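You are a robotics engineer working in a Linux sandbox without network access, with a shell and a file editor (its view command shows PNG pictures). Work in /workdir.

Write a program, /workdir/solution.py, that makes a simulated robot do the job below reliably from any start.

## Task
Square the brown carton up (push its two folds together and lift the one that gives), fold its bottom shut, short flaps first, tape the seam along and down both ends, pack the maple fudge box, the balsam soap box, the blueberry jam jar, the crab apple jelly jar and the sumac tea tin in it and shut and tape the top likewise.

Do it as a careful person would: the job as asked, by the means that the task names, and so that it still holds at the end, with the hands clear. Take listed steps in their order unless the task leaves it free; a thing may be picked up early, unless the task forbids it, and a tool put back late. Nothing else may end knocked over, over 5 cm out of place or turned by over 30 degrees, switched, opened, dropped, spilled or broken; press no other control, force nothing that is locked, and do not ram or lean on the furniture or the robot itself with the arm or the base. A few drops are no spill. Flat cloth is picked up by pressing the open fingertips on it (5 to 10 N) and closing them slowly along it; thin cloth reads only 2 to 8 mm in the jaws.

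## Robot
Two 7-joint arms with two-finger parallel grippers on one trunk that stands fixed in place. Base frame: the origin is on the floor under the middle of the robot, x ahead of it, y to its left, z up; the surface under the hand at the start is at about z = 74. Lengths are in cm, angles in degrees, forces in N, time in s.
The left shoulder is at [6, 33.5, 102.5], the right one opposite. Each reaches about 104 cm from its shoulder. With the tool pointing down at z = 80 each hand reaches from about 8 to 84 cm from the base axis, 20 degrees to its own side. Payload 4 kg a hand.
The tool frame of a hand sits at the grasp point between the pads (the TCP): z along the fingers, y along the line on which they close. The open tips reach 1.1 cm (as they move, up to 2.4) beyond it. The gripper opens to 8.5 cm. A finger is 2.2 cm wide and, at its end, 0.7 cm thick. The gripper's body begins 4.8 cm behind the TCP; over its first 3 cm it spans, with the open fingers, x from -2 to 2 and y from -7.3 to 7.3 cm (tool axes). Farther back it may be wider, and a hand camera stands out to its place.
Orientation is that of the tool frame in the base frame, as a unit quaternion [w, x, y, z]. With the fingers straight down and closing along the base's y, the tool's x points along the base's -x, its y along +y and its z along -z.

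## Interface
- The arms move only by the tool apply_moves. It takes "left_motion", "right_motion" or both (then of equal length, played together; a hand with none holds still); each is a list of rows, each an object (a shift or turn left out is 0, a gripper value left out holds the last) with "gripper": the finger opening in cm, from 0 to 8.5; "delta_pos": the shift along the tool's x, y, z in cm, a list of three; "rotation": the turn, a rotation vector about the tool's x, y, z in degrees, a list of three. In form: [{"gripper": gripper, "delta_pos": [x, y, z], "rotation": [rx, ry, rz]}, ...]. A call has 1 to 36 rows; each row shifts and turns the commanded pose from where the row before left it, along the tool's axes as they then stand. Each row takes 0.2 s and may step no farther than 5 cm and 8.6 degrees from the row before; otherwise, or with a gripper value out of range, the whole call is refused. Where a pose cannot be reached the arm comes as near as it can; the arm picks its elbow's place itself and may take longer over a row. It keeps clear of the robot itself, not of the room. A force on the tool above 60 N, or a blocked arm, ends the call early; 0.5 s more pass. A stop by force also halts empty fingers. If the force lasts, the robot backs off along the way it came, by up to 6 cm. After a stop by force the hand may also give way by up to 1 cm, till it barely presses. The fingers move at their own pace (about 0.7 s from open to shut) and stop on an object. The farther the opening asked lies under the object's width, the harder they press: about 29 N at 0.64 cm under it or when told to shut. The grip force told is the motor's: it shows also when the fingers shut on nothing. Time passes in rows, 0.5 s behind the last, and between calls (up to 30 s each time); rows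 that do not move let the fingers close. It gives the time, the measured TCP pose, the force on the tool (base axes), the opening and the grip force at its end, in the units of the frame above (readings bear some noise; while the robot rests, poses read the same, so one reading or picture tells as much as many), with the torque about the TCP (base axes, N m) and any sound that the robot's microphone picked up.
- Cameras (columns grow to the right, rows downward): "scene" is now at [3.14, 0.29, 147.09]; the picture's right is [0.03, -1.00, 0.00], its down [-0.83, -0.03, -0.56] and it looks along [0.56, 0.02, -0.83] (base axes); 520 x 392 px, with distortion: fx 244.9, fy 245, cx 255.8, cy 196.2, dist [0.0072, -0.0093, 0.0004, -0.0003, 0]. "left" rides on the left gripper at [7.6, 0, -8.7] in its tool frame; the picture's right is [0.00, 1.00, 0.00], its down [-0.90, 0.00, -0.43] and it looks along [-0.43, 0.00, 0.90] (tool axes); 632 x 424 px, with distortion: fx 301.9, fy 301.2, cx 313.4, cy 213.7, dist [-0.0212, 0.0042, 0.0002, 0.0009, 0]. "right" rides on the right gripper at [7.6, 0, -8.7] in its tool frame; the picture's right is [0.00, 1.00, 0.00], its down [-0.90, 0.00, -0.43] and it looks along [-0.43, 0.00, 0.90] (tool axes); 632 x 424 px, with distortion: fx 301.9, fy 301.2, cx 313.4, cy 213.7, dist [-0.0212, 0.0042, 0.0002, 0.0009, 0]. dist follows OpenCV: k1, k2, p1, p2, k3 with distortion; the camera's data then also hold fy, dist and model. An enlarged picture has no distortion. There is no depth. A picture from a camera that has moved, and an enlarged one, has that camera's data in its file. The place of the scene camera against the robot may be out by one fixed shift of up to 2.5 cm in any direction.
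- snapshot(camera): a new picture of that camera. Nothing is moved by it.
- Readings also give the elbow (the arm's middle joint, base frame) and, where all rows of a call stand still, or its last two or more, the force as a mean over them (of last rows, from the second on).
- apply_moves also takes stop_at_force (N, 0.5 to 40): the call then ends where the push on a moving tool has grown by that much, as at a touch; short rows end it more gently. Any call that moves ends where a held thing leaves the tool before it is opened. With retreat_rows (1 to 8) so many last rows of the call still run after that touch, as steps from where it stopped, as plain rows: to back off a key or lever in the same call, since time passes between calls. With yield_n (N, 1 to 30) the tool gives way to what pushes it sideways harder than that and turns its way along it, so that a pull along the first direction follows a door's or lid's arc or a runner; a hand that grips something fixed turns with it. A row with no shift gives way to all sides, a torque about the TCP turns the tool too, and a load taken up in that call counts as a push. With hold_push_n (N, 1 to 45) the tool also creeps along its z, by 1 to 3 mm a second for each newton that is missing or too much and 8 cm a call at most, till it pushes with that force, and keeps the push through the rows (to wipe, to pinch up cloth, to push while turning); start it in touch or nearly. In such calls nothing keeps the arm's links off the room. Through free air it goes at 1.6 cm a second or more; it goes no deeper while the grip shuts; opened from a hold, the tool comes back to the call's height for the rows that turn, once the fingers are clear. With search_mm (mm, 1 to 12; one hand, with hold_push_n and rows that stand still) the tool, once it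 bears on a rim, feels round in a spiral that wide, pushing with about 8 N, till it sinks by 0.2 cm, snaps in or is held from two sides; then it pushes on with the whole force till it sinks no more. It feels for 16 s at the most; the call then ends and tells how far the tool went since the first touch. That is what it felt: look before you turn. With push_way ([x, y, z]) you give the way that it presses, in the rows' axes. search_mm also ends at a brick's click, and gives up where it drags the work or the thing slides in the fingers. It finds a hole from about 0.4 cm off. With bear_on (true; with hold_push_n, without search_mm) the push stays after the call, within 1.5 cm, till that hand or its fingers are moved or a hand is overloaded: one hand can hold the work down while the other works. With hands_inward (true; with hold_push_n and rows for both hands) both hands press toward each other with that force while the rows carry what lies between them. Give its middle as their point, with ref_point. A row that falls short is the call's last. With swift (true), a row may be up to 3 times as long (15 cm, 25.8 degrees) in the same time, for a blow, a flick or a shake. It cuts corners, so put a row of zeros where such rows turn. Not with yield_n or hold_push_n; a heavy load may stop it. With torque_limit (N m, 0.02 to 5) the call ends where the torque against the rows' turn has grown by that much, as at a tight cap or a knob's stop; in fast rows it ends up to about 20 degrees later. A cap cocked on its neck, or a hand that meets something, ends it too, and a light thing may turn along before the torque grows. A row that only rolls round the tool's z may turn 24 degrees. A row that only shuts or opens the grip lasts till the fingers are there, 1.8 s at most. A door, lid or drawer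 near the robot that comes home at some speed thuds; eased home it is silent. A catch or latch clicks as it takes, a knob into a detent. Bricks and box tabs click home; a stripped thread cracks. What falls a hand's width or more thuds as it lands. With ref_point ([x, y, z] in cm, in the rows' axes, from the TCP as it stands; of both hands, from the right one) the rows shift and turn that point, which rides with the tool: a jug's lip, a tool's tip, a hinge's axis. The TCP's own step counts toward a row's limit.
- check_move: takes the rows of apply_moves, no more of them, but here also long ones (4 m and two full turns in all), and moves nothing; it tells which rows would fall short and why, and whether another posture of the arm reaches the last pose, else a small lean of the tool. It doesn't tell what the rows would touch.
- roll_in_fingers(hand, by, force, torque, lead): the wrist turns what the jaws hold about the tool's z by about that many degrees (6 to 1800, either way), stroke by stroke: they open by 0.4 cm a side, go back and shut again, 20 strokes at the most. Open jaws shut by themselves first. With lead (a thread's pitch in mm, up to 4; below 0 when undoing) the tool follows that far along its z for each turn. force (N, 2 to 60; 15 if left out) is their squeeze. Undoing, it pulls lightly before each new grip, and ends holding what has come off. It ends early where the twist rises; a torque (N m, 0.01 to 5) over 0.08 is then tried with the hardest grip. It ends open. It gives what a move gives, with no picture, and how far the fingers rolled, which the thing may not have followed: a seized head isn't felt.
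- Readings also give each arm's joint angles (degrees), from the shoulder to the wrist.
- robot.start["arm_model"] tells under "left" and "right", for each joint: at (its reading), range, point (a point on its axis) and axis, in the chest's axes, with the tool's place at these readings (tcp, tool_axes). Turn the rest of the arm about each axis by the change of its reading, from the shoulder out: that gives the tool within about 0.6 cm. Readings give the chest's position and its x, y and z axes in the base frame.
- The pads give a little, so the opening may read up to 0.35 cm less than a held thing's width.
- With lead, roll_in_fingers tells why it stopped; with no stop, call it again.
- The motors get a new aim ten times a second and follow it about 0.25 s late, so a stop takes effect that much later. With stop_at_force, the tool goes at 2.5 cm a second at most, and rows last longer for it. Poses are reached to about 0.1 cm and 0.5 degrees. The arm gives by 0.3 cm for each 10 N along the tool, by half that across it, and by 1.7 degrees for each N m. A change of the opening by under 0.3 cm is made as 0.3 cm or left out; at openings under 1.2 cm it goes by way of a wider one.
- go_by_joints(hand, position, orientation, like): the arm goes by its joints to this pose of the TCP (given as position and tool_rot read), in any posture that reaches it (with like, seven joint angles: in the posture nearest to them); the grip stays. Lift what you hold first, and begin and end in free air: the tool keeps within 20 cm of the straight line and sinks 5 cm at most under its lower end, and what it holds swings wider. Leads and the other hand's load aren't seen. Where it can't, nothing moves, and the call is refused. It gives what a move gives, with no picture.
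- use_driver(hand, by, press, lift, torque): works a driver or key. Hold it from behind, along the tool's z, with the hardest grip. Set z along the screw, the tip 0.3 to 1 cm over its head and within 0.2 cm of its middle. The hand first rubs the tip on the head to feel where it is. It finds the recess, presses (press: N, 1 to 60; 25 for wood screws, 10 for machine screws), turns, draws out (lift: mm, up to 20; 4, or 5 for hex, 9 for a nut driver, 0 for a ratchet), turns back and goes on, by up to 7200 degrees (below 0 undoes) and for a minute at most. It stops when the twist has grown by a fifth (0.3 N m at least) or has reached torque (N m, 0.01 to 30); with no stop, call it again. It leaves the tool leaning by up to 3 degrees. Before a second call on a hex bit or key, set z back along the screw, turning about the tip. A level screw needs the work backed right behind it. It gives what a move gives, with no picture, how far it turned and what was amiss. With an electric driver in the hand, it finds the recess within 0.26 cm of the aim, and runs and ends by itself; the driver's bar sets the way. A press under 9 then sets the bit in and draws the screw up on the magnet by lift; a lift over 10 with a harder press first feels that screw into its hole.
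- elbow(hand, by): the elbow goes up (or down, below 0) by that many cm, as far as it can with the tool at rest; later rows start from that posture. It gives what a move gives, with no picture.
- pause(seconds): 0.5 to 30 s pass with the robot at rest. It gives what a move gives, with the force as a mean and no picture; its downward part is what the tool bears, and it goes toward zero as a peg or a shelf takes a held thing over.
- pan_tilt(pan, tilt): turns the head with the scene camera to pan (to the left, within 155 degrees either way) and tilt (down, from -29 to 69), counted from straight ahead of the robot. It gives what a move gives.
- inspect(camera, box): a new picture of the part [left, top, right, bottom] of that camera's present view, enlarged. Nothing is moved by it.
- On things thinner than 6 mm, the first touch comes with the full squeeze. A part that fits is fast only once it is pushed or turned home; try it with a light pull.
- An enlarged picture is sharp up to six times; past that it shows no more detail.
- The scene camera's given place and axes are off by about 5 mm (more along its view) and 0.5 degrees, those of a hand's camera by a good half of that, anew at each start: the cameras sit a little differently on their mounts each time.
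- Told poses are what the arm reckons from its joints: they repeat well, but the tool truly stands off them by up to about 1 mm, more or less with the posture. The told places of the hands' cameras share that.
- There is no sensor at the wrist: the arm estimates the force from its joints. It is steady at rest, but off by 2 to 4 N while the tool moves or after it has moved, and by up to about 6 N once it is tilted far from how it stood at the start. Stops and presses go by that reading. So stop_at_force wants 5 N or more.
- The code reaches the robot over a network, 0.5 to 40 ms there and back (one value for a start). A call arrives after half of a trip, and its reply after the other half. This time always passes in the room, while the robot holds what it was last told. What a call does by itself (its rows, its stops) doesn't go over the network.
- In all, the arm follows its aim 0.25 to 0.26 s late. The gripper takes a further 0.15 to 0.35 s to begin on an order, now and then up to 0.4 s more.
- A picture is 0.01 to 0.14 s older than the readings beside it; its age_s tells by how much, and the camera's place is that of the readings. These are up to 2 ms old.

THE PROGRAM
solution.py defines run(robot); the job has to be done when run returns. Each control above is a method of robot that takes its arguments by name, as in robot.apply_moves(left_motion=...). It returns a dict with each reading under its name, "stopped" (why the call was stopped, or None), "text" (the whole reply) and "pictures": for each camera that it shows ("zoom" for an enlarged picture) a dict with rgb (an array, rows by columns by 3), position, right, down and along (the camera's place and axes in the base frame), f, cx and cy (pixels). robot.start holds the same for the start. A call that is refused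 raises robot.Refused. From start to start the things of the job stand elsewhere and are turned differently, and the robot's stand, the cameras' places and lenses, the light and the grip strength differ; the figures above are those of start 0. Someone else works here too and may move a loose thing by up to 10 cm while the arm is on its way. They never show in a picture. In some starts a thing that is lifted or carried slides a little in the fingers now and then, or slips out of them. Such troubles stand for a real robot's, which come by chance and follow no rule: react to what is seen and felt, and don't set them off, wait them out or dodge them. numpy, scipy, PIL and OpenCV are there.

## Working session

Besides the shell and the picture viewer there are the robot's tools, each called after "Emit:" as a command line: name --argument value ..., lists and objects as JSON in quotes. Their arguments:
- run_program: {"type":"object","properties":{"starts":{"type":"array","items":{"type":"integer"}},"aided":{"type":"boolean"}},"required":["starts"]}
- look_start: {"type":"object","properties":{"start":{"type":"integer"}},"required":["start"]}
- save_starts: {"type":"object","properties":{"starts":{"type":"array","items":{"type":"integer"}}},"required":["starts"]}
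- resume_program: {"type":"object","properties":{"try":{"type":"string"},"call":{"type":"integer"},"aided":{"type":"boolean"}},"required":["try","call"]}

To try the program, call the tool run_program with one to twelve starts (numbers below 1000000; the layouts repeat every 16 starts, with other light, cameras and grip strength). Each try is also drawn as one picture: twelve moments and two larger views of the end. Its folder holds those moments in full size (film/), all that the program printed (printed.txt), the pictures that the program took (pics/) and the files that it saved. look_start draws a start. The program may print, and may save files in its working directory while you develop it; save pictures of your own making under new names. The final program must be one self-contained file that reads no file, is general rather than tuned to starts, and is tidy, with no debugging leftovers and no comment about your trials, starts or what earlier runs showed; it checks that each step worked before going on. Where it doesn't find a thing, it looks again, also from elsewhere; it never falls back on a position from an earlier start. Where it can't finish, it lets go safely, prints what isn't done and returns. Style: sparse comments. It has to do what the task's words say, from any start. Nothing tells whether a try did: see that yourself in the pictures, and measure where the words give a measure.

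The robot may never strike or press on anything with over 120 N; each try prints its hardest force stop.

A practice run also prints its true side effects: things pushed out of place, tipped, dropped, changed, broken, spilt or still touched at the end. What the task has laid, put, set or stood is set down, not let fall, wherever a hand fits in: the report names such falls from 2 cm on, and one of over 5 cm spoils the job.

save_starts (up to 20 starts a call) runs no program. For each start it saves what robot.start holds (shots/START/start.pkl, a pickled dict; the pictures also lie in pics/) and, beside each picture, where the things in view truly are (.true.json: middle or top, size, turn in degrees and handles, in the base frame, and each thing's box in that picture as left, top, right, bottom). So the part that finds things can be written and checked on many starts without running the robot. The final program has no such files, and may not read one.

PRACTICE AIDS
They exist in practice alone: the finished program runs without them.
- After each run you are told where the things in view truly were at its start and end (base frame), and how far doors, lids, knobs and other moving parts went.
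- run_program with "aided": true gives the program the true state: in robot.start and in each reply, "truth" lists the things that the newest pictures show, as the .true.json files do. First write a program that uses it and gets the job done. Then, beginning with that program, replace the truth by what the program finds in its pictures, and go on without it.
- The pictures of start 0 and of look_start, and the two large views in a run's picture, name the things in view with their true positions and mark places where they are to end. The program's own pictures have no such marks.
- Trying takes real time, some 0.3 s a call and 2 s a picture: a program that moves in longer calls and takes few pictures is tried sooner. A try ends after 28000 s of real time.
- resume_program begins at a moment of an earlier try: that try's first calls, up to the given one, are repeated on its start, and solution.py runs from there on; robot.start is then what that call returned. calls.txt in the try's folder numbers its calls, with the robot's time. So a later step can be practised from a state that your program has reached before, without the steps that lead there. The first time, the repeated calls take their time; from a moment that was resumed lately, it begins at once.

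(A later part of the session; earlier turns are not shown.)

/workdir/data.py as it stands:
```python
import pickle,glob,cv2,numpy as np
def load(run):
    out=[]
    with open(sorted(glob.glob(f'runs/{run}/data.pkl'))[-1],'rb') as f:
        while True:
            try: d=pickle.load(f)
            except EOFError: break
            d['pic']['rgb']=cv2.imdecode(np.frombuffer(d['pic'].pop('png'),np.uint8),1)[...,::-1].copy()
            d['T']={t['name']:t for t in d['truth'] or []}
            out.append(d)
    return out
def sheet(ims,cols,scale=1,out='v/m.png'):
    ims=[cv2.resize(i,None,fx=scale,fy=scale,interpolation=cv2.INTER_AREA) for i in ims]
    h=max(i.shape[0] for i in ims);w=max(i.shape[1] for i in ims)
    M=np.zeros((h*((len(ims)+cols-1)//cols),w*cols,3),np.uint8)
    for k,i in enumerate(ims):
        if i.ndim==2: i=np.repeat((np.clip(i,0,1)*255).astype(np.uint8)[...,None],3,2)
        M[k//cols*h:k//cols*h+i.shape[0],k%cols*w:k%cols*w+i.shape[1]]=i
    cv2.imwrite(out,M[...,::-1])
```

Emit:
run_program --starts '[233,157,159,160,161,163,164,165,166,167,168,186]'

```text
start 233: the program ran to its end; ended at 1027 s after 441 calls; force stops 0; side effects: none; picture: runs/104_start233/film.png
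truly, at the start (base frame, cm): brown carton middle [45.2, -6.0, 74.2], turned -97.0 degrees; maple fudge box middle [39.0, 21.6, 75.7], turned -175.0 degrees; brown carton inside top [40.7, -5.4, 82.8], turned -97.0 degrees; balsam soap box middle [46.8, 12.6, 75.4], turned -97.0 degrees; blueberry jam jar middle [25.6, 8.4, 77.0], turned 78.0 degrees; crab apple jelly jar middle [28.0, 23.1, 77.0], turned -141.0 degrees; sumac tea tin middle [58.6, 10.9, 77.1], turned -121.0 degrees; brown carton back wall middle [43.2, -22.8, 75.2], turned to 178.0 degrees (shut 90.0, open 0.0); brown carton back bottom flap middle [33.9, -21.7, 75.2], turned to 0.0 degrees (shut 90.0, open 0.0); brown carton back top flap middle [52.5, -23.9, 75.2], turned to 0.0 degrees (shut 90.0, open 0.0); brown carton left wall middle [45.6, -2.5, 74.9], turned to 2.0 degrees (shut 90.0, open 0.0); brown carton front bottom flap middle [35.8, -4.9, 74.2], turned to 0.0 degrees (shut 90.0, open 0.0); brown carton left bottom flap middle [36.6, -1.4, 74.9], turned to 0.0 degrees (shut 90.0, open 0.0); brown carton front top flap middle [54.5, -7.1, 74.2], turned to 0.0 degrees (shut 90.0, open 0.0); carton leaflet middle [71.6, -18.0, 87.3], turned -106.0 degrees; brown carton left top flap middle [54.5, -3.5, 74.9], turned to 0.0 degrees (shut 90.0, open 0.0)
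truly, at the end (base frame, cm): brown carton middle [37.2, 4.2, 79.2], turned 30.0 degrees; maple fudge box middle [35.7, -6.4, 76.5], turned -150.0 degrees; balsam soap box middle [48.8, 0.7, 76.1], turned -150.0 degrees; blueberry jam jar middle [42.8, -2.5, 77.3], turned 49.0 degrees; crab apple jelly jar middle [44.0, -8.4, 77.3], turned 70.0 degrees; sumac tea tin middle [38.4, 1.1, 77.4], turned 60.0 degrees; red tape gun middle [38.2, -42.7, 76.9], turned 7.0 degrees; brown carton left top flap middle [35.0, -7.0, 83.9], turned to 89.9 degrees (shut 90.0, open 0.0); brown carton left wall middle [31.4, -9.3, 79.2], turned to 87.7 degrees (shut 90.0, open 0.0); brown carton back wall middle [46.6, -10.5, 79.2], turned to 92.3 degrees (shut 90.0, open 0.0); brown carton back top flap middle [44.4, -6.7, 84.3], turned to 90.1 degrees (shut 90.0, open 0.0)
truly, parts that move: brown carton back wall turns from 90 (shut) to 0 (open) degrees: 178 at the start, 89.7 to 178 on the way, 92.3 at the end; brown carton back bottom flap turns from 90 (shut) to 0 (open) degrees: 0 at the start, 0 to 90.3 on the way, 90 at the end; brown carton back top flap turns from 90 (shut) to 0 (open) degrees: 0 at the start, -1.3 to 90.3 on the way, 90.1 at the end; brown carton left wall turns from 90 (shut) to 0 (open) degrees: 2 at the start, 2 to 90.3 on the way, 87.7 at the end; brown carton front bottom flap turns from 90 (shut) to 0 (open) degrees: 0 at the start, -3.6 to 90.3 on the way, 90 at the end; brown carton left bottom flap turns from 90 (shut) to 0 (open) degrees: 0 at the start, 0 to 134.4 on the way, 89.7 at the end; brown carton front top flap turns from 90 (shut) to 0 (open) degrees: 0 at the start, -0.8 to 90.3 on the way, 90.2 at the end; brown carton left top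 flap turns from 90 (shut) to 0 (open) degrees: 0 at the start, 0 to 130.6 on the way, 89.9 at the end
The carton is packed and taped.

start 157: the program ran to its end; ended at 961 s after 434 calls; force stops 0; side effects: none; picture: runs/104_start157/film.png
truly, at the start (base frame, cm): brown carton middle [39.1, -18.4, 74.2], turned -90.0 degrees; maple fudge box middle [44.9, 15.0, 75.7], turned 25.0 degrees; brown carton inside top [34.6, -18.4, 82.8], turned -90.0 degrees; balsam soap box middle [46.8, 1.2, 75.4], turned -1.0 degrees; blueberry jam jar middle [30.6, 13.7, 77.0], turned -13.0 degrees; crab apple jelly jar middle [33.2, 23.3, 77.0], turned 47.0 degrees; sumac tea tin middle [37.5, 4.4, 77.1], turned 153.0 degrees; brown carton front top flap middle [48.5, -18.5, 74.2], turned to 0.0 degrees (shut 90.0, open 0.0); brown carton left top flap middle [48.1, -14.9, 74.9], turned to 0.0 degrees (shut 90.0, open 0.0); brown carton back top flap middle [48.4, -35.5, 75.2], turned to 0.0 degrees (shut 90.0, open 0.0); brown carton left wall middle [39.1, -14.9, 74.9], turned to 2.0 degrees (shut 90.0, open 0.0); brown carton back wall middle [39.0, -35.4, 75.2], turned to 178.0 degrees (shut 90.0, open 0.0); brown carton left bottom flap middle [30.1, -14.9, 74.9], turned to 0.0 degrees (shut 90.0, open 0.0); brown carton front bottom flap middle [29.7, -18.4, 74.2], turned to 0.0 degrees (shut 90.0, open 0.0); brown carton back bottom flap middle [29.7, -35.4, 75.2], turned to 0.0 degrees (shut 90.0, open 0.0); carton leaflet middle [78.6, -10.8, 87.3], turned -87.0 degrees
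truly, at the end (base frame, cm): brown carton middle [43.6, -0.1, 79.2], turned 22.0 degrees; maple fudge box middle [40.5, -10.5, 76.5], turned 22.0 degrees; balsam soap box middle [54.2, -5.1, 76.1], turned -159.0 degrees; blueberry jam jar middle [48.1, -7.6, 77.3], turned -22.0 degrees; crab apple jelly jar middle [48.3, -13.4, 77.3], turned 101.0 degrees; sumac tea tin middle [44.2, -3.4, 77.4], turned -155.0 degrees; red tape gun middle [40.4, -61.4, 76.9], turned -20.0 degrees; brown carton left top flap middle [39.7, -10.8, 83.9], turned to 89.9 degrees (shut 90.0, open 0.0); brown carton left wall middle [35.7, -12.6, 79.2], turned to 87.7 degrees (shut 90.0, open 0.0); brown carton back top flap middle [48.9, -12.0, 84.3], turned to 90.1 degrees (shut 90.0, open 0.0); brown carton back wall middle [50.5, -16.0, 79.2], turned to 92.3 degrees (shut 90.0, open 0.0); brown carton left bottom flap middle [39.7, -10.8, 74.5], turned to 89.7 degrees (shut 90.0, open 0.0)
truly, parts that move: brown carton front top flap turns from 90 (shut) to 0 (open) degrees: 0 at the start, -0.1 to 90.3 on the way, 90.2 at the end; brown carton left top flap turns from 90 (shut) to 0 (open) degrees: 0 at the start, 0 to 130.6 on the way, 89.9 at the end; brown carton back top flap turns from 90 (shut) to 0 (open) degrees: 0 at the start, -0.2 to 90.3 on the way, 90.1 at the end; brown carton left wall turns from 90 (shut) to 0 (open) degrees: 2 at the start, 2 to 91.9 on the way, 87.7 at the end; brown carton back wall turns from 90 (shut) to 0 (open) degrees: 178 at the start, 88.1 to 178 on the way, 92.3 at the end; brown carton left bottom flap turns from 90 (shut) to 0 (open) degrees: 0 at the start, 0 to 133.4 on the way, 89.7 at the end; brown carton front bottom flap turns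 from 90 (shut) to 0 (open) degrees: 0 at the start, -3.3 to 90.3 on the way, 90 at the end; brown carton back bottom flap turns from 90 (shut) to 0 (open) degrees: 0 at the start, -0.1 to 90.3 on the way, 90 at the end
Once more: the carton slipped from the hands.
The carton is packed and taped.

start 159: the program ran to its end; ended at 957 s after 438 calls; force stops 0; side effects: none; picture: runs/104_start159/film.png
truly, at the start (base frame, cm): brown carton middle [47.8, -1.2, 74.2], turned -71.0 degrees; maple fudge box middle [52.3, 31.6, 75.7], turned 12.0 degrees; brown carton inside top [43.6, -2.6, 82.8], turned -71.0 degrees; balsam soap box middle [40.6, 25.9, 75.4], turned -176.0 degrees; blueberry jam jar middle [52.8, 18.3, 77.0], turned -142.0 degrees; crab apple jelly jar middle [35.6, 35.7, 77.0], turned 20.0 degrees; sumac tea tin middle [67.1, 14.2, 77.1], turned -160.0 degrees; brown carton back bottom flap middle [44.5, -20.3, 75.2], turned to 0.0 degrees (shut 90.0, open 0.0); brown carton back wall middle [53.3, -17.2, 75.2], turned to 178.0 degrees (shut 90.0, open 0.0); brown carton front bottom flap middle [39.0, -4.2, 74.2], turned to 0.0 degrees (shut 90.0, open 0.0); brown carton left bottom flap middle [38.2, -0.8, 74.9], turned to 0.0 degrees (shut 90.0, open 0.0); brown carton left wall middle [46.7, 2.1, 74.9], turned to 2.0 degrees (shut 90.0, open 0.0); brown carton back top flap middle [62.2, -14.2, 75.2], turned to 0.0 degrees (shut 90.0, open 0.0); brown carton front top flap middle [56.7, 1.9, 74.2], turned to 0.0 degrees (shut 90.0, open 0.0); brown carton left top flap middle [55.2, 5.1, 74.9], turned to 0.0 degrees (shut 90.0, open 0.0)
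truly, at the end (base frame, cm): brown carton middle [43.7, 0.0, 79.2], turned 22.0 degrees; maple fudge box middle [40.6, -10.5, 76.5], turned 22.0 degrees; balsam soap box middle [54.4, -4.8, 76.1], turned -158.0 degrees; blueberry jam jar middle [48.1, -7.5, 77.3], turned -89.0 degrees; crab apple jelly jar middle [48.5, -13.1, 77.3], turned 13.0 degrees; sumac tea tin middle [44.4, -3.3, 77.4], turned -79.0 degrees; red tape gun middle [58.8, -46.8, 76.9], turned 23.0 degrees; brown carton left top flap middle [39.9, -10.8, 83.9], turned to 89.9 degrees (shut 90.0, open 0.0); brown carton left wall middle [36.0, -12.6, 79.2], turned to 87.7 degrees (shut 90.0, open 0.0); brown carton back top flap middle [49.2, -11.9, 84.3], turned to 90.2 degrees (shut 90.0, open 0.0); brown carton back wall middle [50.8, -15.9, 79.2], turned to 92.3 degrees (shut 90.0, open 0.0)
truly, parts that move: brown carton back bottom flap turns from 90 (shut) to 0 (open) degrees: 0 at the start, 0 to 90.3 on the way, 90 at the end; brown carton back wall turns from 90 (shut) to 0 (open) degrees: 178 at the start, 90.2 to 178 on the way, 92.3 at the end; brown carton front bottom flap turns from 90 (shut) to 0 (open) degrees: 0 at the start, -3.1 to 90.3 on the way, 90 at the end; brown carton left bottom flap turns from 90 (shut) to 0 (open) degrees: 0 at the start, 0 to 133.7 on the way, 89.7 at the end; brown carton left wall turns from 90 (shut) to 0 (open) degrees: 2 at the start, 2 to 89.8 on the way, 87.7 at the end; brown carton back top flap turns from 90 (shut) to 0 (open) degrees: 0 at the start, -0.9 to 90.3 on the way, 90.2 at the end; brown carton front top flap turns from 90 (shut) to 0 (open) degrees: 0 at the start, 0 to 90.3 on the way, 90.2 at the end; brown carton left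 top flap turns from 90 (shut) to 0 (open) degrees: 0 at the start, 0 to 130.6 on the way, 89.9 at the end
Once more: the tape gun slipped out.
The carton is packed and taped.

start 160: the program ran to its end; ended at 952 s after 433 calls; force stops 0; side effects: none; picture: runs/104_start160/film.png
truly, at the start (base frame, cm): brown carton middle [59.2, -20.5, 74.2], turned -68.0 degrees; maple fudge box middle [45.0, 24.1, 75.7], turned 29.0 degrees; brown carton inside top [55.1, -22.1, 82.8], turned -68.0 degrees; balsam soap box middle [66.3, 4.1, 75.4], turned 119.0 degrees; blueberry jam jar middle [51.6, 7.7, 77.0], turned -66.0 degrees; crab apple jelly jar middle [38.9, 12.8, 77.0], turned 104.0 degrees; sumac tea tin middle [40.7, 0.3, 77.1], turned -105.0 degrees; brown carton left bottom flap middle [49.6, -20.6, 74.9], turned to 0.0 degrees (shut 90.0, open 0.0); brown carton front bottom flap middle [50.5, -24.0, 74.2], turned to 0.0 degrees (shut 90.0, open 0.0); brown carton left wall middle [57.9, -17.2, 74.9], turned to 2.0 degrees (shut 90.0, open 0.0); brown carton back bottom flap middle [56.9, -39.7, 75.2], turned to 0.0 degrees (shut 90.0, open 0.0); brown carton left top flap middle [66.3, -13.9, 74.9], turned to 0.0 degrees (shut 90.0, open 0.0); brown carton front top flap middle [67.9, -17.0, 74.2], turned to 0.0 degrees (shut 90.0, open 0.0); brown carton back wall middle [65.6, -36.2, 75.2], turned to 178.0 degrees (shut 90.0, open 0.0)
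truly, at the end (base frame, cm): brown carton middle [44.7, -1.0, 79.2], turned 21.0 degrees; maple fudge box middle [41.4, -11.5, 76.5], turned 21.0 degrees; balsam soap box middle [55.1, -6.5, 76.1], turned 21.0 degrees; blueberry jam jar middle [48.7, -8.9, 77.3], turned -44.0 degrees; crab apple jelly jar middle [49.1, -14.3, 77.3], turned 125.0 degrees; sumac tea tin middle [45.2, -4.5, 77.4], turned -25.0 degrees; brown carton left top flap middle [40.7, -11.7, 83.9], turned to 90.0 degrees (shut 90.0, open 0.0); brown carton left wall middle [36.7, -13.4, 79.2], turned to 87.7 degrees (shut 90.0, open 0.0); brown carton back top flap middle [50.0, -13.0, 84.3], turned to 90.2 degrees (shut 90.0, open 0.0); brown carton back wall middle [51.5, -17.0, 79.2], turned to 92.3 degrees (shut 90.0, open 0.0); red tape gun middle [61.7, -58.9, 76.9], turned 23.0 degrees; brown carton left bottom flap middle [40.7, -11.7, 74.5], turned to 89.7 degrees (shut 90.0, open 0.0)
truly, parts that move: brown carton left bottom flap turns from 90 (shut) to 0 (open) degrees: 0 at the start, 0 to 135.7 on the way, 89.7 at the end; brown carton front bottom flap turns from 90 (shut) to 0 (open) degrees: 0 at the start, -2.8 to 90.3 on the way, 90 at the end; brown carton left wall turns from 90 (shut) to 0 (open) degrees: 2 at the start, 2 to 91.8 on the way, 87.7 at the end; brown carton back bottom flap turns from 90 (shut) to 0 (open) degrees: 0 at the start, -0.1 to 90.3 on the way, 90 at the end; brown carton left top flap turns from 90 (shut) to 0 (open) degrees: 0 at the start, 0 to 130.7 on the way, 90 at the end; brown carton front top flap turns from 90 (shut) to 0 (open) degrees: 0 at the start, -0.5 to 90.3 on the way, 90.2 at the end; brown carton back wall turns from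 90 (shut) to 0 (open) degrees: 178 at the start, 88.2 to 178 on the way, 92.3 at the end; brown carton back top flap turns from 90 (shut) to 0 (open) degrees: 0 at the start, -0.3 to 90.3 on the way, 90.2 at the end
The carton is packed and taped.

start 161: the program ran to its end; ended at 984 s after 434 calls; force stops 0; side effects: none; picture: runs/104_start161/film.png
truly, at the start (base frame, cm): brown carton middle [37.0, -24.5, 74.2], turned -90.0 degrees; maple fudge box middle [46.1, -1.5, 75.7], turned -1.0 degrees; brown carton inside top [32.5, -24.5, 82.8], turned -90.0 degrees; balsam soap box middle [27.5, 14.9, 75.4], turned 148.0 degrees; blueberry jam jar middle [20.6, -5.4, 77.0], turned -84.0 degrees; crab apple jelly jar middle [31.6, -7.5, 77.0], turned 72.0 degrees; sumac tea tin middle [53.8, -10.6, 77.1], turned -91.0 degrees; brown carton back top flap middle [46.4, -41.5, 75.2], turned to 0.0 degrees (shut 90.0, open 0.0); brown carton back wall middle [37.0, -41.5, 75.2], turned to 178.0 degrees (shut 90.0, open 0.0); red tape gun middle [38.8, -67.8, 76.9], turned 5.0 degrees; brown carton back bottom flap middle [27.6, -41.5, 75.2], turned to 0.0 degrees (shut 90.0, open 0.0); brown carton left wall middle [37.0, -21.0, 74.9], turned to 2.0 degrees (shut 90.0, open 0.0); brown carton left top flap middle [46.0, -21.0, 74.9], turned to 0.0 degrees (shut 90.0, open 0.0); brown carton left bottom flap middle [28.0, -21.0, 74.9], turned to 0.0 degrees (shut 90.0, open 0.0); brown carton front top flap middle [46.4, -24.5, 74.2], turned to 0.0 degrees (shut 90.0, open 0.0); brown carton front bottom flap middle [27.6, -24.5, 74.2], turned to 0.0 degrees (shut 90.0, open 0.0)
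truly, at the end (base frame, cm): brown carton middle [42.7, 0.2, 79.2], turned 23.0 degrees; maple fudge box middle [39.8, -10.3, 76.5], turned 23.0 degrees; balsam soap box middle [53.3, -4.7, 76.1], turned 23.0 degrees; blueberry jam jar middle [47.4, -7.1, 77.3], turned -121.0 degrees; crab apple jelly jar middle [47.5, -13.0, 77.3], turned 65.0 degrees; sumac tea tin middle [43.3, -3.0, 77.4], turned 113.0 degrees; red tape gun middle [38.6, -67.9, 76.9], turned 4.0 degrees; brown carton left top flap middle [39.1, -10.5, 83.9], turned to 89.9 degrees (shut 90.0, open 0.0); brown carton left wall middle [35.2, -12.4, 79.2], turned to 87.7 degrees (shut 90.0, open 0.0); brown carton back top flap middle [48.4, -11.5, 84.3], turned to 90.2 degrees (shut 90.0, open 0.0); brown carton back wall middle [50.1, -15.5, 79.2], turned to 92.3 degrees (shut 90.0, open 0.0); brown carton left bottom flap middle [39.1, -10.5, 74.5], turned to 89.7 degrees (shut 90.0, open 0.0)
truly, parts that move: brown carton back top flap turns from 90 (shut) to 0 (open) degrees: 0 at the start, -0.4 to 90.3 on the way, 90.2 at the end; brown carton back wall turns from 90 (shut) to 0 (open) degrees: 178 at the start, 87.8 to 178 on the way, 92.3 at the end; brown carton back bottom flap turns from 90 (shut) to 0 (open) degrees: 0 at the start, -0.2 to 90.3 on the way, 90 at the end; brown carton left wall turns from 90 (shut) to 0 (open) degrees: 2 at the start, 2 to 92.2 on the way, 87.7 at the end; brown carton left top flap turns from 90 (shut) to 0 (open) degrees: 0 at the start, 0 to 130.7 on the way, 89.9 at the end; brown carton left bottom flap turns from 90 (shut) to 0 (open) degrees: 0 at the start, 0 to 131.9 on the way, 89.7 at the end; brown carton front top flap turns from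 90 (shut) to 0 (open) degrees: 0 at the start, -0.7 to 90.3 on the way, 90.2 at the end; brown carton front bottom flap turns from 90 (shut) to 0 (open) degrees: 0 at the start, -2.6 to 90.3 on the way, 90 at the end
The carton is packed and taped.

start 163: the program ran to its end; ended at 889 s after 404 calls; force stops 0; side effects: none; picture: runs/104_start163/film.png
truly, at the start (base frame, cm): brown carton middle [42.2, -8.8, 74.2], turned -82.0 degrees; maple fudge box middle [35.2, 29.4, 75.7], turned -59.0 degrees; brown carton inside top [37.8, -9.4, 82.8], turned -82.0 degrees; balsam soap box middle [60.0, 11.5, 75.4], turned -168.0 degrees; blueberry jam jar middle [24.1, 19.0, 77.0], turned -79.0 degrees; crab apple jelly jar middle [47.2, 17.9, 77.0], turned 51.0 degrees; sumac tea tin middle [34.3, 16.7, 77.1], turned -160.0 degrees; brown carton back top flap middle [53.8, -24.4, 75.2], turned to 0.0 degrees (shut 90.0, open 0.0); brown carton back wall middle [44.5, -25.6, 75.2], turned to 178.0 degrees (shut 90.0, open 0.0); brown carton front top flap middle [51.5, -7.5, 74.2], turned to 0.0 degrees (shut 90.0, open 0.0); brown carton back bottom flap middle [35.2, -26.9, 75.2], turned to 0.0 degrees (shut 90.0, open 0.0); brown carton left top flap middle [50.7, -4.1, 74.9], turned to 0.0 degrees (shut 90.0, open 0.0); brown carton left wall middle [41.8, -5.3, 74.9], turned to 2.0 degrees (shut 90.0, open 0.0); brown carton front bottom flap middle [32.9, -10.0, 74.2], turned to 0.0 degrees (shut 90.0, open 0.0); brown carton left bottom flap middle [32.9, -6.5, 74.9], turned to 0.0 degrees (shut 90.0, open 0.0); carton leaflet middle [80.1, -13.8, 87.3], turned -94.0 degrees
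truly, at the end (base frame, cm): brown carton middle [43.5, -0.2, 79.2], turned 22.0 degrees; maple fudge box middle [40.4, -10.8, 76.5], turned 22.0 degrees; balsam soap box middle [54.2, -5.3, 76.1], turned -159.0 degrees; blueberry jam jar middle [48.2, -7.7, 77.3], turned -117.0 degrees; crab apple jelly jar middle [48.0, -13.4, 77.3], turned 73.0 degrees; sumac tea tin middle [44.3, -3.4, 77.4], turned -137.0 degrees; red tape gun middle [49.3, -50.8, 76.9], turned -6.0 degrees; brown carton left top flap middle [39.7, -10.9, 83.9], turned to 89.9 degrees (shut 90.0, open 0.0); brown carton left wall middle [35.7, -12.7, 79.2], turned to 87.7 degrees (shut 90.0, open 0.0); brown carton back top flap middle [49.0, -12.1, 84.3], turned to 90.1 degrees (shut 90.0, open 0.0); brown carton back wall middle [50.6, -16.1, 79.2], turned to 92.3 degrees (shut 90.0, open 0.0); brown carton left bottom flap middle [39.7, -10.9, 74.5], turned to 89.7 degrees (shut 90.0, open 0.0)
truly, parts that move: brown carton back top flap turns from 90 (shut) to 0 (open) degrees: 0 at the start, -0.3 to 90.3 on the way, 90.1 at the end; brown carton back wall turns from 90 (shut) to 0 (open) degrees: 178 at the start, 87.4 to 178 on the way, 92.3 at the end; brown carton front top flap turns from 90 (shut) to 0 (open) degrees: 0 at the start, -0.1 to 90.3 on the way, 90.2 at the end; brown carton back bottom flap turns from 90 (shut) to 0 (open) degrees: 0 at the start, 0 to 90.3 on the way, 90 at the end; brown carton left top flap turns from 90 (shut) to 0 (open) degrees: 0 at the start, 0 to 130.6 on the way, 89.9 at the end; brown carton left wall turns from 90 (shut) to 0 (open) degrees: 2 at the start, 2 to 92.6 on the way, 87.7 at the end; brown carton front bottom flap turns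 from 90 (shut) to 0 (open) degrees: 0 at the start, -2.6 to 90.3 on the way, 90 at the end; brown carton left bottom flap turns from 90 (shut) to 0 (open) degrees: 0 at the start, 0 to 134.4 on the way, 89.7 at the end
The carton is packed and taped.

start 164: the program ran to its end; ended at 1006 s after 451 calls; force stops 0; side effects: none; picture: runs/104_start164/film.png
truly, at the start (base frame, cm): brown carton middle [38.1, -19.8, 74.2], turned -96.0 degrees; maple fudge box middle [46.0, 13.7, 75.7], turned -22.0 degrees; brown carton inside top [33.7, -19.3, 82.8], turned -96.0 degrees; balsam soap box middle [57.5, 1.7, 75.4], turned -158.0 degrees; blueberry jam jar middle [35.3, 0.0, 77.0], turned 162.0 degrees; crab apple jelly jar middle [34.8, 19.5, 77.0], turned -158.0 degrees; sumac tea tin middle [43.9, -0.2, 77.1], turned -43.0 degrees; brown carton back top flap middle [45.8, -37.6, 75.2], turned to 0.0 degrees (shut 90.0, open 0.0); brown carton front top flap middle [47.5, -20.7, 74.2], turned to 0.0 degrees (shut 90.0, open 0.0); brown carton back wall middle [36.5, -36.7, 75.2], turned to 178.0 degrees (shut 90.0, open 0.0); brown carton left top flap middle [47.4, -17.2, 74.9], turned to 0.0 degrees (shut 90.0, open 0.0); brown carton left wall middle [38.5, -16.3, 74.9], turned to 2.0 degrees (shut 90.0, open 0.0); red tape gun middle [47.8, -60.0, 76.9], turned 13.0 degrees; carton leaflet middle [83.3, -23.7, 87.3], turned -98.0 degrees; brown carton back bottom flap middle [27.1, -35.8, 75.2], turned to 0.0 degrees (shut 90.0, open 0.0); brown carton front bottom flap middle [28.8, -18.9, 74.2], turned to 0.0 degrees (shut 90.0, open 0.0)
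truly, at the end (base frame, cm): brown carton middle [43.4, -0.1, 79.2], turned 22.0 degrees; maple fudge box middle [40.4, -10.5, 76.5], turned 22.0 degrees; balsam soap box middle [54.2, -5.1, 76.1], turned -158.0 degrees; blueberry jam jar middle [48.1, -7.5, 77.3], turned -177.0 degrees; crab apple jelly jar middle [48.3, -13.3, 77.3], turned -136.0 degrees; sumac tea tin middle [44.3, -3.3, 77.4], turned 67.0 degrees; red tape gun middle [47.6, -59.6, 76.9], turned 13.0 degrees; brown carton left top flap middle [39.6, -10.8, 83.9], turned to 90.0 degrees (shut 90.0, open 0.0); brown carton left wall middle [35.7, -12.6, 79.2], turned to 87.7 degrees (shut 90.0, open 0.0); brown carton back top flap middle [48.9, -12.0, 84.3], turned to 90.1 degrees (shut 90.0, open 0.0); brown carton back wall middle [50.5, -16.0, 79.2], turned to 92.3 degrees (shut 90.0, open 0.0); brown carton left bottom flap middle [39.6, -10.8, 74.5], turned to 89.7 degrees (shut 90.0, open 0.0)
truly, parts that move: brown carton back top flap turns from 90 (shut) to 0 (open) degrees: 0 at the start, -0.6 to 90.3 on the way, 90.1 at the end; brown carton front top flap turns from 90 (shut) to 0 (open) degrees: 0 at the start, -0.1 to 90.3 on the way, 90.2 at the end; brown carton back wall turns from 90 (shut) to 0 (open) degrees: 178 at the start, 88.5 to 178 on the way, 92.3 at the end; brown carton left top flap turns from 90 (shut) to 0 (open) degrees: 0 at the start, 0 to 130.5 on the way, 90 at the end; brown carton left wall turns from 90 (shut) to 0 (open) degrees: 2 at the start, 2 to 91.5 on the way, 87.7 at the end; brown carton back bottom flap turns from 90 (shut) to 0 (open) degrees: 0 at the start, 0 to 90.3 on the way, 90 at the end; brown carton front bottom flap turns from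 90 (shut) to 0 (open) degrees: 0 at the start, -2.9 to 90.3 on the way, 90 at the end; brown carton left bottom flap turns from 90 (shut) to 0 (open) degrees: 0 at the start, 0 to 136.6 on the way, 89.7 at the end
Once more: the carton slipped from the hands.
The carton is packed and taped.

start 165: the program ran to its end; ended at 980 s after 444 calls; force stops 0; side effects: none; picture: runs/104_start165/film.png
truly, at the start (base frame, cm): brown carton middle [41.7, -10.0, 74.2], turned -83.0 degrees; maple fudge box middle [57.3, 29.1, 75.7], turned 145.0 degrees; brown carton inside top [37.3, -10.5, 82.8], turned -83.0 degrees; balsam soap box middle [64.9, -1.4, 75.4], turned -159.0 degrees; blueberry jam jar middle [41.0, 12.5, 77.0], turned 54.0 degrees; crab apple jelly jar middle [36.1, 25.8, 77.0], turned -113.0 degrees; sumac tea tin middle [57.5, 17.0, 77.1], turned -21.0 degrees; brown carton left wall middle [41.3, -6.5, 74.9], turned to 2.0 degrees (shut 90.0, open 0.0); brown carton left top flap middle [50.3, -5.5, 74.9], turned to 0.0 degrees (shut 90.0, open 0.0); brown carton front top flap middle [51.1, -8.9, 74.2], turned to 0.0 degrees (shut 90.0, open 0.0); brown carton back wall middle [43.7, -26.9, 75.2], turned to 178.0 degrees (shut 90.0, open 0.0); brown carton left bottom flap middle [32.4, -7.5, 74.9], turned to 0.0 degrees (shut 90.0, open 0.0); brown carton front bottom flap middle [32.4, -11.1, 74.2], turned to 0.0 degrees (shut 90.0, open 0.0); brown carton back top flap middle [53.0, -25.8, 75.2], turned to 0.0 degrees (shut 90.0, open 0.0); brown carton back bottom flap middle [34.4, -27.9, 75.2], turned to 0.0 degrees (shut 90.0, open 0.0)
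truly, at the end (base frame, cm): brown carton middle [45.8, -1.6, 79.2], turned 19.0 degrees; maple fudge box middle [42.4, -11.8, 76.5], turned -161.0 degrees; balsam soap box middle [56.1, -7.1, 76.1], turned -162.0 degrees; blueberry jam jar middle [49.8, -9.4, 77.3], turned 42.0 degrees; crab apple jelly jar middle [49.6, -15.0, 77.3], turned 117.0 degrees; sumac tea tin middle [46.0, -4.9, 77.4], turned 177.0 degrees; red tape gun middle [57.5, -47.7, 76.9], turned -10.0 degrees; brown carton left top flap middle [41.4, -12.1, 83.9], turned to 89.9 degrees (shut 90.0, open 0.0); brown carton left wall middle [37.3, -13.7, 79.2], turned to 87.7 degrees (shut 90.0, open 0.0); brown carton back top flap middle [50.6, -13.8, 84.3], turned to 90.1 degrees (shut 90.0, open 0.0); brown carton back wall middle [52.0, -17.9, 79.2], turned to 92.3 degrees (shut 90.0, open 0.0); brown carton left bottom flap middle [41.4, -12.1, 74.5], turned to 89.7 degrees (shut 90.0, open 0.0)
truly, parts that move: brown carton left wall turns from 90 (shut) to 0 (open) degrees: 2 at the start, 2 to 90.6 on the way, 87.7 at the end; brown carton left top flap turns from 90 (shut) to 0 (open) degrees: 0 at the start, 0 to 129.8 on the way, 89.9 at the end; brown carton front top flap turns from 90 (shut) to 0 (open) degrees: 0 at the start, 0 to 90.3 on the way, 90.2 at the end; brown carton back wall turns from 90 (shut) to 0 (open) degrees: 178 at the start, 89.4 to 178 on the way, 92.3 at the end; brown carton left bottom flap turns from 90 (shut) to 0 (open) degrees: 0 at the start, 0 to 135.3 on the way, 89.7 at the end; brown carton front bottom flap turns from 90 (shut) to 0 (open) degrees: 0 at the start, -2.7 to 90.3 on the way, 90 at the end; brown carton back top flap turns from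 90 (shut) to 0 (open) degrees: 0 at the start, -0.2 to 90.3 on the way, 90.1 at the end; brown carton back bottom flap turns from 90 (shut) to 0 (open) degrees: 0 at the start, 0 to 90.3 on the way, 90 at the end
The carton is packed and taped.

start 166: the program ran to its end; ended at 962 s after 432 calls; force stops 0; side effects: none; picture: runs/104_start166/film.png
truly, at the start (base frame, cm): brown carton middle [52.0, -3.5, 74.2], turned -109.0 degrees; maple fudge box middle [45.2, 27.0, 75.7], turned 107.0 degrees; brown carton inside top [47.8, -2.1, 82.8], turned -109.0 degrees; balsam soap box middle [57.8, 15.6, 75.4], turned 133.0 degrees; blueberry jam jar middle [47.3, 15.2, 77.0], turned 153.0 degrees; crab apple jelly jar middle [37.6, 32.0, 77.0], turned -179.0 degrees; sumac tea tin middle [58.0, 25.9, 77.1], turned 27.0 degrees; brown carton back bottom flap middle [37.7, -16.6, 75.2], turned to 0.0 degrees (shut 90.0, open 0.0); brown carton back wall middle [46.6, -19.6, 75.2], turned to 178.0 degrees (shut 90.0, open 0.0); brown carton front bottom flap middle [43.1, -0.5, 74.2], turned to 0.0 degrees (shut 90.0, open 0.0); brown carton left bottom flap middle [44.6, 2.7, 74.9], turned to 0.0 degrees (shut 90.0, open 0.0); brown carton left wall middle [53.2, -0.2, 74.9], turned to 2.0 degrees (shut 90.0, open 0.0); brown carton back top flap middle [55.5, -22.6, 75.2], turned to 0.0 degrees (shut 90.0, open 0.0); brown carton front top flap middle [60.9, -6.5, 74.2], turned to 0.0 degrees (shut 90.0, open 0.0); brown carton left top flap middle [61.7, -3.0, 74.9], turned to 0.0 degrees (shut 90.0, open 0.0); carton leaflet middle [81.8, -14.8, 87.3], turned -81.0 degrees
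truly, at the end (base frame, cm): brown carton middle [43.6, -0.2, 79.2], turned 22.0 degrees; maple fudge box middle [40.7, -10.7, 76.5], turned 22.0 degrees; balsam soap box middle [54.3, -5.3, 76.1], turned 22.0 degrees; blueberry jam jar middle [48.1, -7.7, 77.3], turned 144.0 degrees; crab apple jelly jar middle [48.2, -13.3, 77.3], turned 175.0 degrees; sumac tea tin middle [44.2, -3.4, 77.4], turned 108.0 degrees; red tape gun middle [49.3, -51.5, 76.9], turned 6.0 degrees; brown carton left top flap middle [39.8, -10.9, 83.9], turned to 89.9 degrees (shut 90.0, open 0.0); brown carton left wall middle [35.8, -12.7, 79.2], turned to 87.7 degrees (shut 90.0, open 0.0); brown carton back top flap middle [49.1, -12.1, 84.3], turned to 90.1 degrees (shut 90.0, open 0.0); brown carton back wall middle [50.7, -16.1, 79.2], turned to 92.3 degrees (shut 90.0, open 0.0); brown carton left bottom flap middle [39.8, -10.9, 74.5], turned to 89.7 degrees (shut 90.0, open 0.0)
truly, parts that move: brown carton back bottom flap turns from 90 (shut) to 0 (open) degrees: 0 at the start, -0.3 to 90.3 on the way, 90 at the end; brown carton back wall turns from 90 (shut) to 0 (open) degrees: 178 at the start, 88.2 to 178 on the way, 92.3 at the end; brown carton front bottom flap turns from 90 (shut) to 0 (open) degrees: 0 at the start, -1.6 to 90.3 on the way, 90 at the end; brown carton left bottom flap turns from 90 (shut) to 0 (open) degrees: 0 at the start, 0 to 134.2 on the way, 89.7 at the end; brown carton left wall turns from 90 (shut) to 0 (open) degrees: 2 at the start, 2 to 91.8 on the way, 87.7 at the end; brown carton back top flap turns from 90 (shut) to 0 (open) degrees: 0 at the start, -0.5 to 90.3 on the way, 90.1 at the end; brown carton front top flap turns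 from 90 (shut) to 0 (open) degrees: 0 at the start, 0 to 90.3 on the way, 90.2 at the end; brown carton left top flap turns from 90 (shut) to 0 (open) degrees: 0 at the start, 0 to 130.6 on the way, 89.9 at the end
The carton is packed and taped.

start 167: the program ran to its end; ended at 887 s after 401 calls; force stops 0; side effects: none; picture: runs/104_start167/film.png
truly, at the start (base frame, cm): brown carton middle [42.0, -9.5, 74.2], turned -90.0 degrees; maple fudge box middle [49.1, 7.8, 75.7], turned -24.0 degrees; brown carton inside top [37.5, -9.5, 82.8], turned -90.0 degrees; balsam soap box middle [48.7, 28.8, 75.4], turned -76.0 degrees; blueberry jam jar middle [61.5, 16.0, 77.0], turned -51.0 degrees; crab apple jelly jar middle [28.8, 28.1, 77.0], turned 13.0 degrees; sumac tea tin middle [28.4, 7.9, 77.1], turned -94.0 degrees; brown carton front top flap middle [51.4, -9.5, 74.2], turned to 0.0 degrees (shut 90.0, open 0.0); brown carton left top flap middle [51.0, -6.0, 74.9], turned to 0.0 degrees (shut 90.0, open 0.0); brown carton left wall middle [42.0, -6.0, 74.9], turned to 2.0 degrees (shut 90.0, open 0.0); brown carton back top flap middle [51.4, -26.5, 75.2], turned to 0.0 degrees (shut 90.0, open 0.0); brown carton back wall middle [42.0, -26.5, 75.2], turned to 178.0 degrees (shut 90.0, open 0.0); brown carton left bottom flap middle [33.0, -6.0, 74.9], turned to 0.0 degrees (shut 90.0, open 0.0); brown carton front bottom flap middle [32.6, -9.5, 74.2], turned to 0.0 degrees (shut 90.0, open 0.0); carton leaflet middle [82.9, -18.0, 87.3], turned -90.0 degrees; brown carton back bottom flap middle [32.6, -26.5, 75.2], turned to 0.0 degrees (shut 90.0, open 0.0)
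truly, at the end (base frame, cm): brown carton middle [43.6, 0.0, 79.2], turned 22.0 degrees; maple fudge box middle [40.6, -10.5, 76.5], turned 22.0 degrees; balsam soap box middle [54.3, -5.1, 76.1], turned -158.0 degrees; blueberry jam jar middle [48.1, -7.7, 77.3], turned -29.0 degrees; crab apple jelly jar middle [48.2, -13.1, 77.3], turned -145.0 degrees; sumac tea tin middle [44.2, -3.4, 77.4], turned -41.0 degrees; red tape gun middle [43.5, -52.7, 76.9], turned 6.0 degrees; brown carton left top flap middle [39.9, -10.8, 83.9], turned to 89.9 degrees (shut 90.0, open 0.0); brown carton left wall middle [35.9, -12.6, 79.2], turned to 87.7 degrees (shut 90.0, open 0.0); brown carton back top flap middle [49.2, -11.9, 84.3], turned to 90.1 degrees (shut 90.0, open 0.0); brown carton back wall middle [50.8, -15.9, 79.2], turned to 92.3 degrees (shut 90.0, open 0.0); brown carton left bottom flap middle [39.9, -10.8, 74.5], turned to 89.7 degrees (shut 90.0, open 0.0)
truly, parts that move: brown carton front top flap turns from 90 (shut) to 0 (open) degrees: 0 at the start, -1 to 90.3 on the way, 90.2 at the end; brown carton left top flap turns from 90 (shut) to 0 (open) degrees: 0 at the start, 0 to 130.5 on the way, 89.9 at the end; brown carton left wall turns from 90 (shut) to 0 (open) degrees: 2 at the start, 2 to 92.2 on the way, 87.7 at the end; brown carton back top flap turns from 90 (shut) to 0 (open) degrees: 0 at the start, -0.7 to 90.3 on the way, 90.1 at the end; brown carton back wall turns from 90 (shut) to 0 (open) degrees: 178 at the start, 87.8 to 178 on the way, 92.3 at the end; brown carton left bottom flap turns from 90 (shut) to 0 (open) degrees: 0 at the start, 0 to 133.3 on the way, 89.7 at the end; brown carton front bottom flap turns from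 90 (shut) to 0 (open) degrees: 0 at the start, -2.8 to 90.3 on the way, 90 at the end; brown carton back bottom flap turns from 90 (shut) to 0 (open) degrees: 0 at the start, 0 to 90.3 on the way, 90 at the end
The carton is packed and taped.

start 168: the program ran to its end; ended at 1193 s after 514 calls; force stops 0; side effects: none; picture: runs/104_start168/film.png
truly, at the start (base frame, cm): brown carton middle [34.2, -12.2, 74.2], turned -80.0 degrees; maple fudge box middle [51.1, 15.9, 75.7], turned -129.0 degrees; brown carton inside top [29.8, -13.0, 82.8], turned -80.0 degrees; balsam soap box middle [60.6, 2.6, 75.4], turned -82.0 degrees; blueberry jam jar middle [34.1, 8.7, 77.0], turned -43.0 degrees; crab apple jelly jar middle [24.6, 14.5, 77.0], turned 13.0 degrees; sumac tea tin middle [52.1, -1.5, 77.1], turned 65.0 degrees; brown carton back top flap middle [46.4, -27.3, 75.2], turned to 0.0 degrees (shut 90.0, open 0.0); brown carton front top flap middle [43.4, -10.5, 74.2], turned to 0.0 degrees (shut 90.0, open 0.0); brown carton back wall middle [37.2, -28.9, 75.2], turned to 178.0 degrees (shut 90.0, open 0.0); brown carton left top flap middle [42.4, -7.1, 74.9], turned to 0.0 degrees (shut 90.0, open 0.0); brown carton left wall middle [33.6, -8.7, 74.9], turned to 2.0 degrees (shut 90.0, open 0.0); carton leaflet middle [77.3, -35.6, 87.3], turned -96.0 degrees; brown carton back bottom flap middle [27.9, -30.6, 75.2], turned to 0.0 degrees (shut 90.0, open 0.0); brown carton front bottom flap middle [25.0, -13.8, 74.2], turned to 0.0 degrees (shut 90.0, open 0.0); brown carton left bottom flap middle [24.7, -10.3, 74.9], turned to 0.0 degrees (shut 90.0, open 0.0)
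truly, at the end (base frame, cm): brown carton middle [42.3, 0.6, 79.2], turned 23.0 degrees; maple fudge box middle [39.6, -9.9, 76.5], turned -157.0 degrees; balsam soap box middle [53.3, -4.2, 76.1], turned -156.0 degrees; blueberry jam jar middle [47.1, -6.7, 77.4], turned -19.0 degrees; crab apple jelly jar middle [47.4, -12.4, 77.3], turned -113.0 degrees; sumac tea tin middle [43.2, -2.7, 77.4], turned -88.0 degrees; red tape gun middle [36.0, -61.8, 76.9], turned 4.0 degrees; brown carton left top flap middle [38.8, -10.2, 83.9], turned to 90.0 degrees (shut 90.0, open 0.0); brown carton left wall middle [34.9, -12.1, 79.2], turned to 87.7 degrees (shut 90.0, open 0.0); brown carton back top flap middle [48.1, -11.1, 84.3], turned to 90.1 degrees (shut 90.0, open 0.0); brown carton back wall middle [49.8, -15.1, 79.2], turned to 92.3 degrees (shut 90.0, open 0.0)
truly, parts that move: brown carton back top flap turns from 90 (shut) to 0 (open) degrees: 0 at the start, -0.4 to 90.3 on the way, 90.1 at the end; brown carton front top flap turns from 90 (shut) to 0 (open) degrees: 0 at the start, -1 to 90.3 on the way, 90.2 at the end; brown carton back wall turns from 90 (shut) to 0 (open) degrees: 178 at the start, 89.1 to 178 on the way, 92.3 at the end; brown carton left top flap turns from 90 (shut) to 0 (open) degrees: 0 at the start, 0 to 130.6 on the way, 90 at the end; brown carton left wall turns from 90 (shut) to 0 (open) degrees: 2 at the start, 2 to 90.9 on the way, 87.7 at the end; brown carton back bottom flap turns from 90 (shut) to 0 (open) degrees: 0 at the start, -0.1 to 90.3 on the way, 90 at the end; brown carton front bottom flap turns from 90 (shut) to 0 (open) degrees: 0 at the start, -2.6 to 90.3 on the way, 90 at the end; brown carton left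 bottom flap turns from 90 (shut) to 0 (open) degrees: 0 at the start, 0 to 136.3 on the way, 89.7 at the end
Once more: the tape gun slipped out.
The carton is packed and taped.

start 186: the program ran to its end; ended at 975 s after 452 calls; force stops 0; side effects: none; picture: runs/104_start186/film.png
truly, at the start (base frame, cm): brown carton middle [52.0, -19.5, 74.2], turned -90.0 degrees; maple fudge box middle [45.8, 15.6, 75.7], turned 119.0 degrees; brown carton inside top [47.5, -19.5, 82.8], turned -90.0 degrees; balsam soap box middle [62.2, 8.2, 75.4], turned -139.0 degrees; blueberry jam jar middle [40.0, -1.2, 77.0], turned -109.0 degrees; crab apple jelly jar middle [72.4, 4.5, 77.0], turned 136.0 degrees; sumac tea tin middle [52.9, -4.4, 77.1], turned -91.0 degrees; brown carton back wall middle [52.0, -36.5, 75.2], turned to 178.0 degrees (shut 90.0, open 0.0); brown carton back top flap middle [61.4, -36.5, 75.2], turned to 0.0 degrees (shut 90.0, open 0.0); brown carton back bottom flap middle [42.6, -36.5, 75.2], turned to 0.0 degrees (shut 90.0, open 0.0); brown carton front top flap middle [61.4, -19.5, 74.2], turned to 0.0 degrees (shut 90.0, open 0.0); brown carton left wall middle [52.0, -16.0, 74.9], turned to 2.0 degrees (shut 90.0, open 0.0); brown carton front bottom flap middle [42.6, -19.5, 74.2], turned to 0.0 degrees (shut 90.0, open 0.0); brown carton left top flap middle [61.0, -16.0, 74.9], turned to 0.0 degrees (shut 90.0, open 0.0); brown carton left bottom flap middle [43.0, -16.0, 74.9], turned to 0.0 degrees (shut 90.0, open 0.0); red tape gun middle [53.8, -62.8, 76.9], turned 5.0 degrees
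truly, at the end (base frame, cm): brown carton middle [44.8, -0.9, 79.2], turned 20.0 degrees; maple fudge box middle [41.4, -11.3, 76.5], turned -160.0 degrees; balsam soap box middle [55.4, -6.3, 76.1], turned -160.0 degrees; blueberry jam jar middle [49.3, -8.5, 77.3], turned -60.0 degrees; crab apple jelly jar middle [49.1, -14.3, 77.3], turned 125.0 degrees; sumac tea tin middle [45.3, -4.2, 77.4], turned -11.0 degrees; red tape gun middle [53.3, -63.1, 76.9], turned 5.0 degrees; brown carton left top flap middle [40.6, -11.5, 83.9], turned to 89.9 degrees (shut 90.0, open 0.0); brown carton left wall middle [36.6, -13.2, 79.2], turned to 87.7 degrees (shut 90.0, open 0.0); brown carton back top flap middle [49.9, -12.9, 84.3], turned to 90.1 degrees (shut 90.0, open 0.0); brown carton back wall middle [51.4, -17.0, 79.2], turned to 92.3 degrees (shut 90.0, open 0.0); brown carton left bottom flap middle [40.6, -11.5, 74.5], turned to 89.7 degrees (shut 90.0, open 0.0)
truly, parts that move: brown carton back wall turns from 90 (shut) to 0 (open) degrees: 178 at the start, 89.3 to 178 on the way, 92.3 at the end; brown carton back top flap turns from 90 (shut) to 0 (open) degrees: 0 at the start, -0.2 to 90.3 on the way, 90.1 at the end; brown carton back bottom flap turns from 90 (shut) to 0 (open) degrees: 0 at the start, 0 to 90.3 on the way, 90 at the end; brown carton front top flap turns from 90 (shut) to 0 (open) degrees: 0 at the start, -0.3 to 90.3 on the way, 90.2 at the end; brown carton left wall turns from 90 (shut) to 0 (open) degrees: 2 at the start, 2 to 90.7 on the way, 87.7 at the end; brown carton front bottom flap turns from 90 (shut) to 0 (open) degrees: 0 at the start, -2.8 to 90.3 on the way, 90 at the end; brown carton left top flap turns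 from 90 (shut) to 0 (open) degrees: 0 at the start, 0 to 130.2 on the way, 89.9 at the end; brown carton left bottom flap turns from 90 (shut) to 0 (open) degrees: 0 at the start, 0 to 136.6 on the way, 89.7 at the end
The carton is packed and taped.
```

```bash
cd /workdir && cmp solution.py final_100.py && echo same && wc solution.py && python3 -m py_compile solution.py && ls runs | tail -20 && cat tp.py | head -40 && python3 tp.py '100_*' '104_*'
```

```text
same
 1982 12347 98987 solution.py
098_start217
099_start201
100_start149
100_start169
100_start201
101_start169
102_start201
103_start149
104_start157
104_start159
104_start160
104_start161
104_start163
104_start164
104_start165
104_start166
104_start167
104_start168
104_start186
104_start233
"""tape pictures of final runs: tp.py RUNGLOB"""
import glob,sys,json,cv2,numpy as np
from data import sheet
ims=[]
for d in sorted(sum((glob.glob('runs/'+a) for a in sys.argv[1:]),[])):
    P=sorted(glob.glob(d+'/pics/*.png'))
    for a,b in zip(P,P[1:]):
        if a.endswith('zoom.png') and b.endswith('right.png'):
            j=json.load(open(b[:-4]+'.json'))
            if j['position'][1]>-15 and j['position'][0]>55:
                for f in (a,b):
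                    im=cv2.imread(f)[...,::-1]
                    if f==b: im=im[60:360,166:466]
                    im=cv2.resize(im,(200,200),interpolation=cv2.INTER_AREA).copy()
                    cv2.putText(im,d[-3:].strip('t')+' '+f.split('/')[-1][:3],(2,12),0,0.45,(255,255,0),1); ims.append(im)
sheet(ims,8)
```

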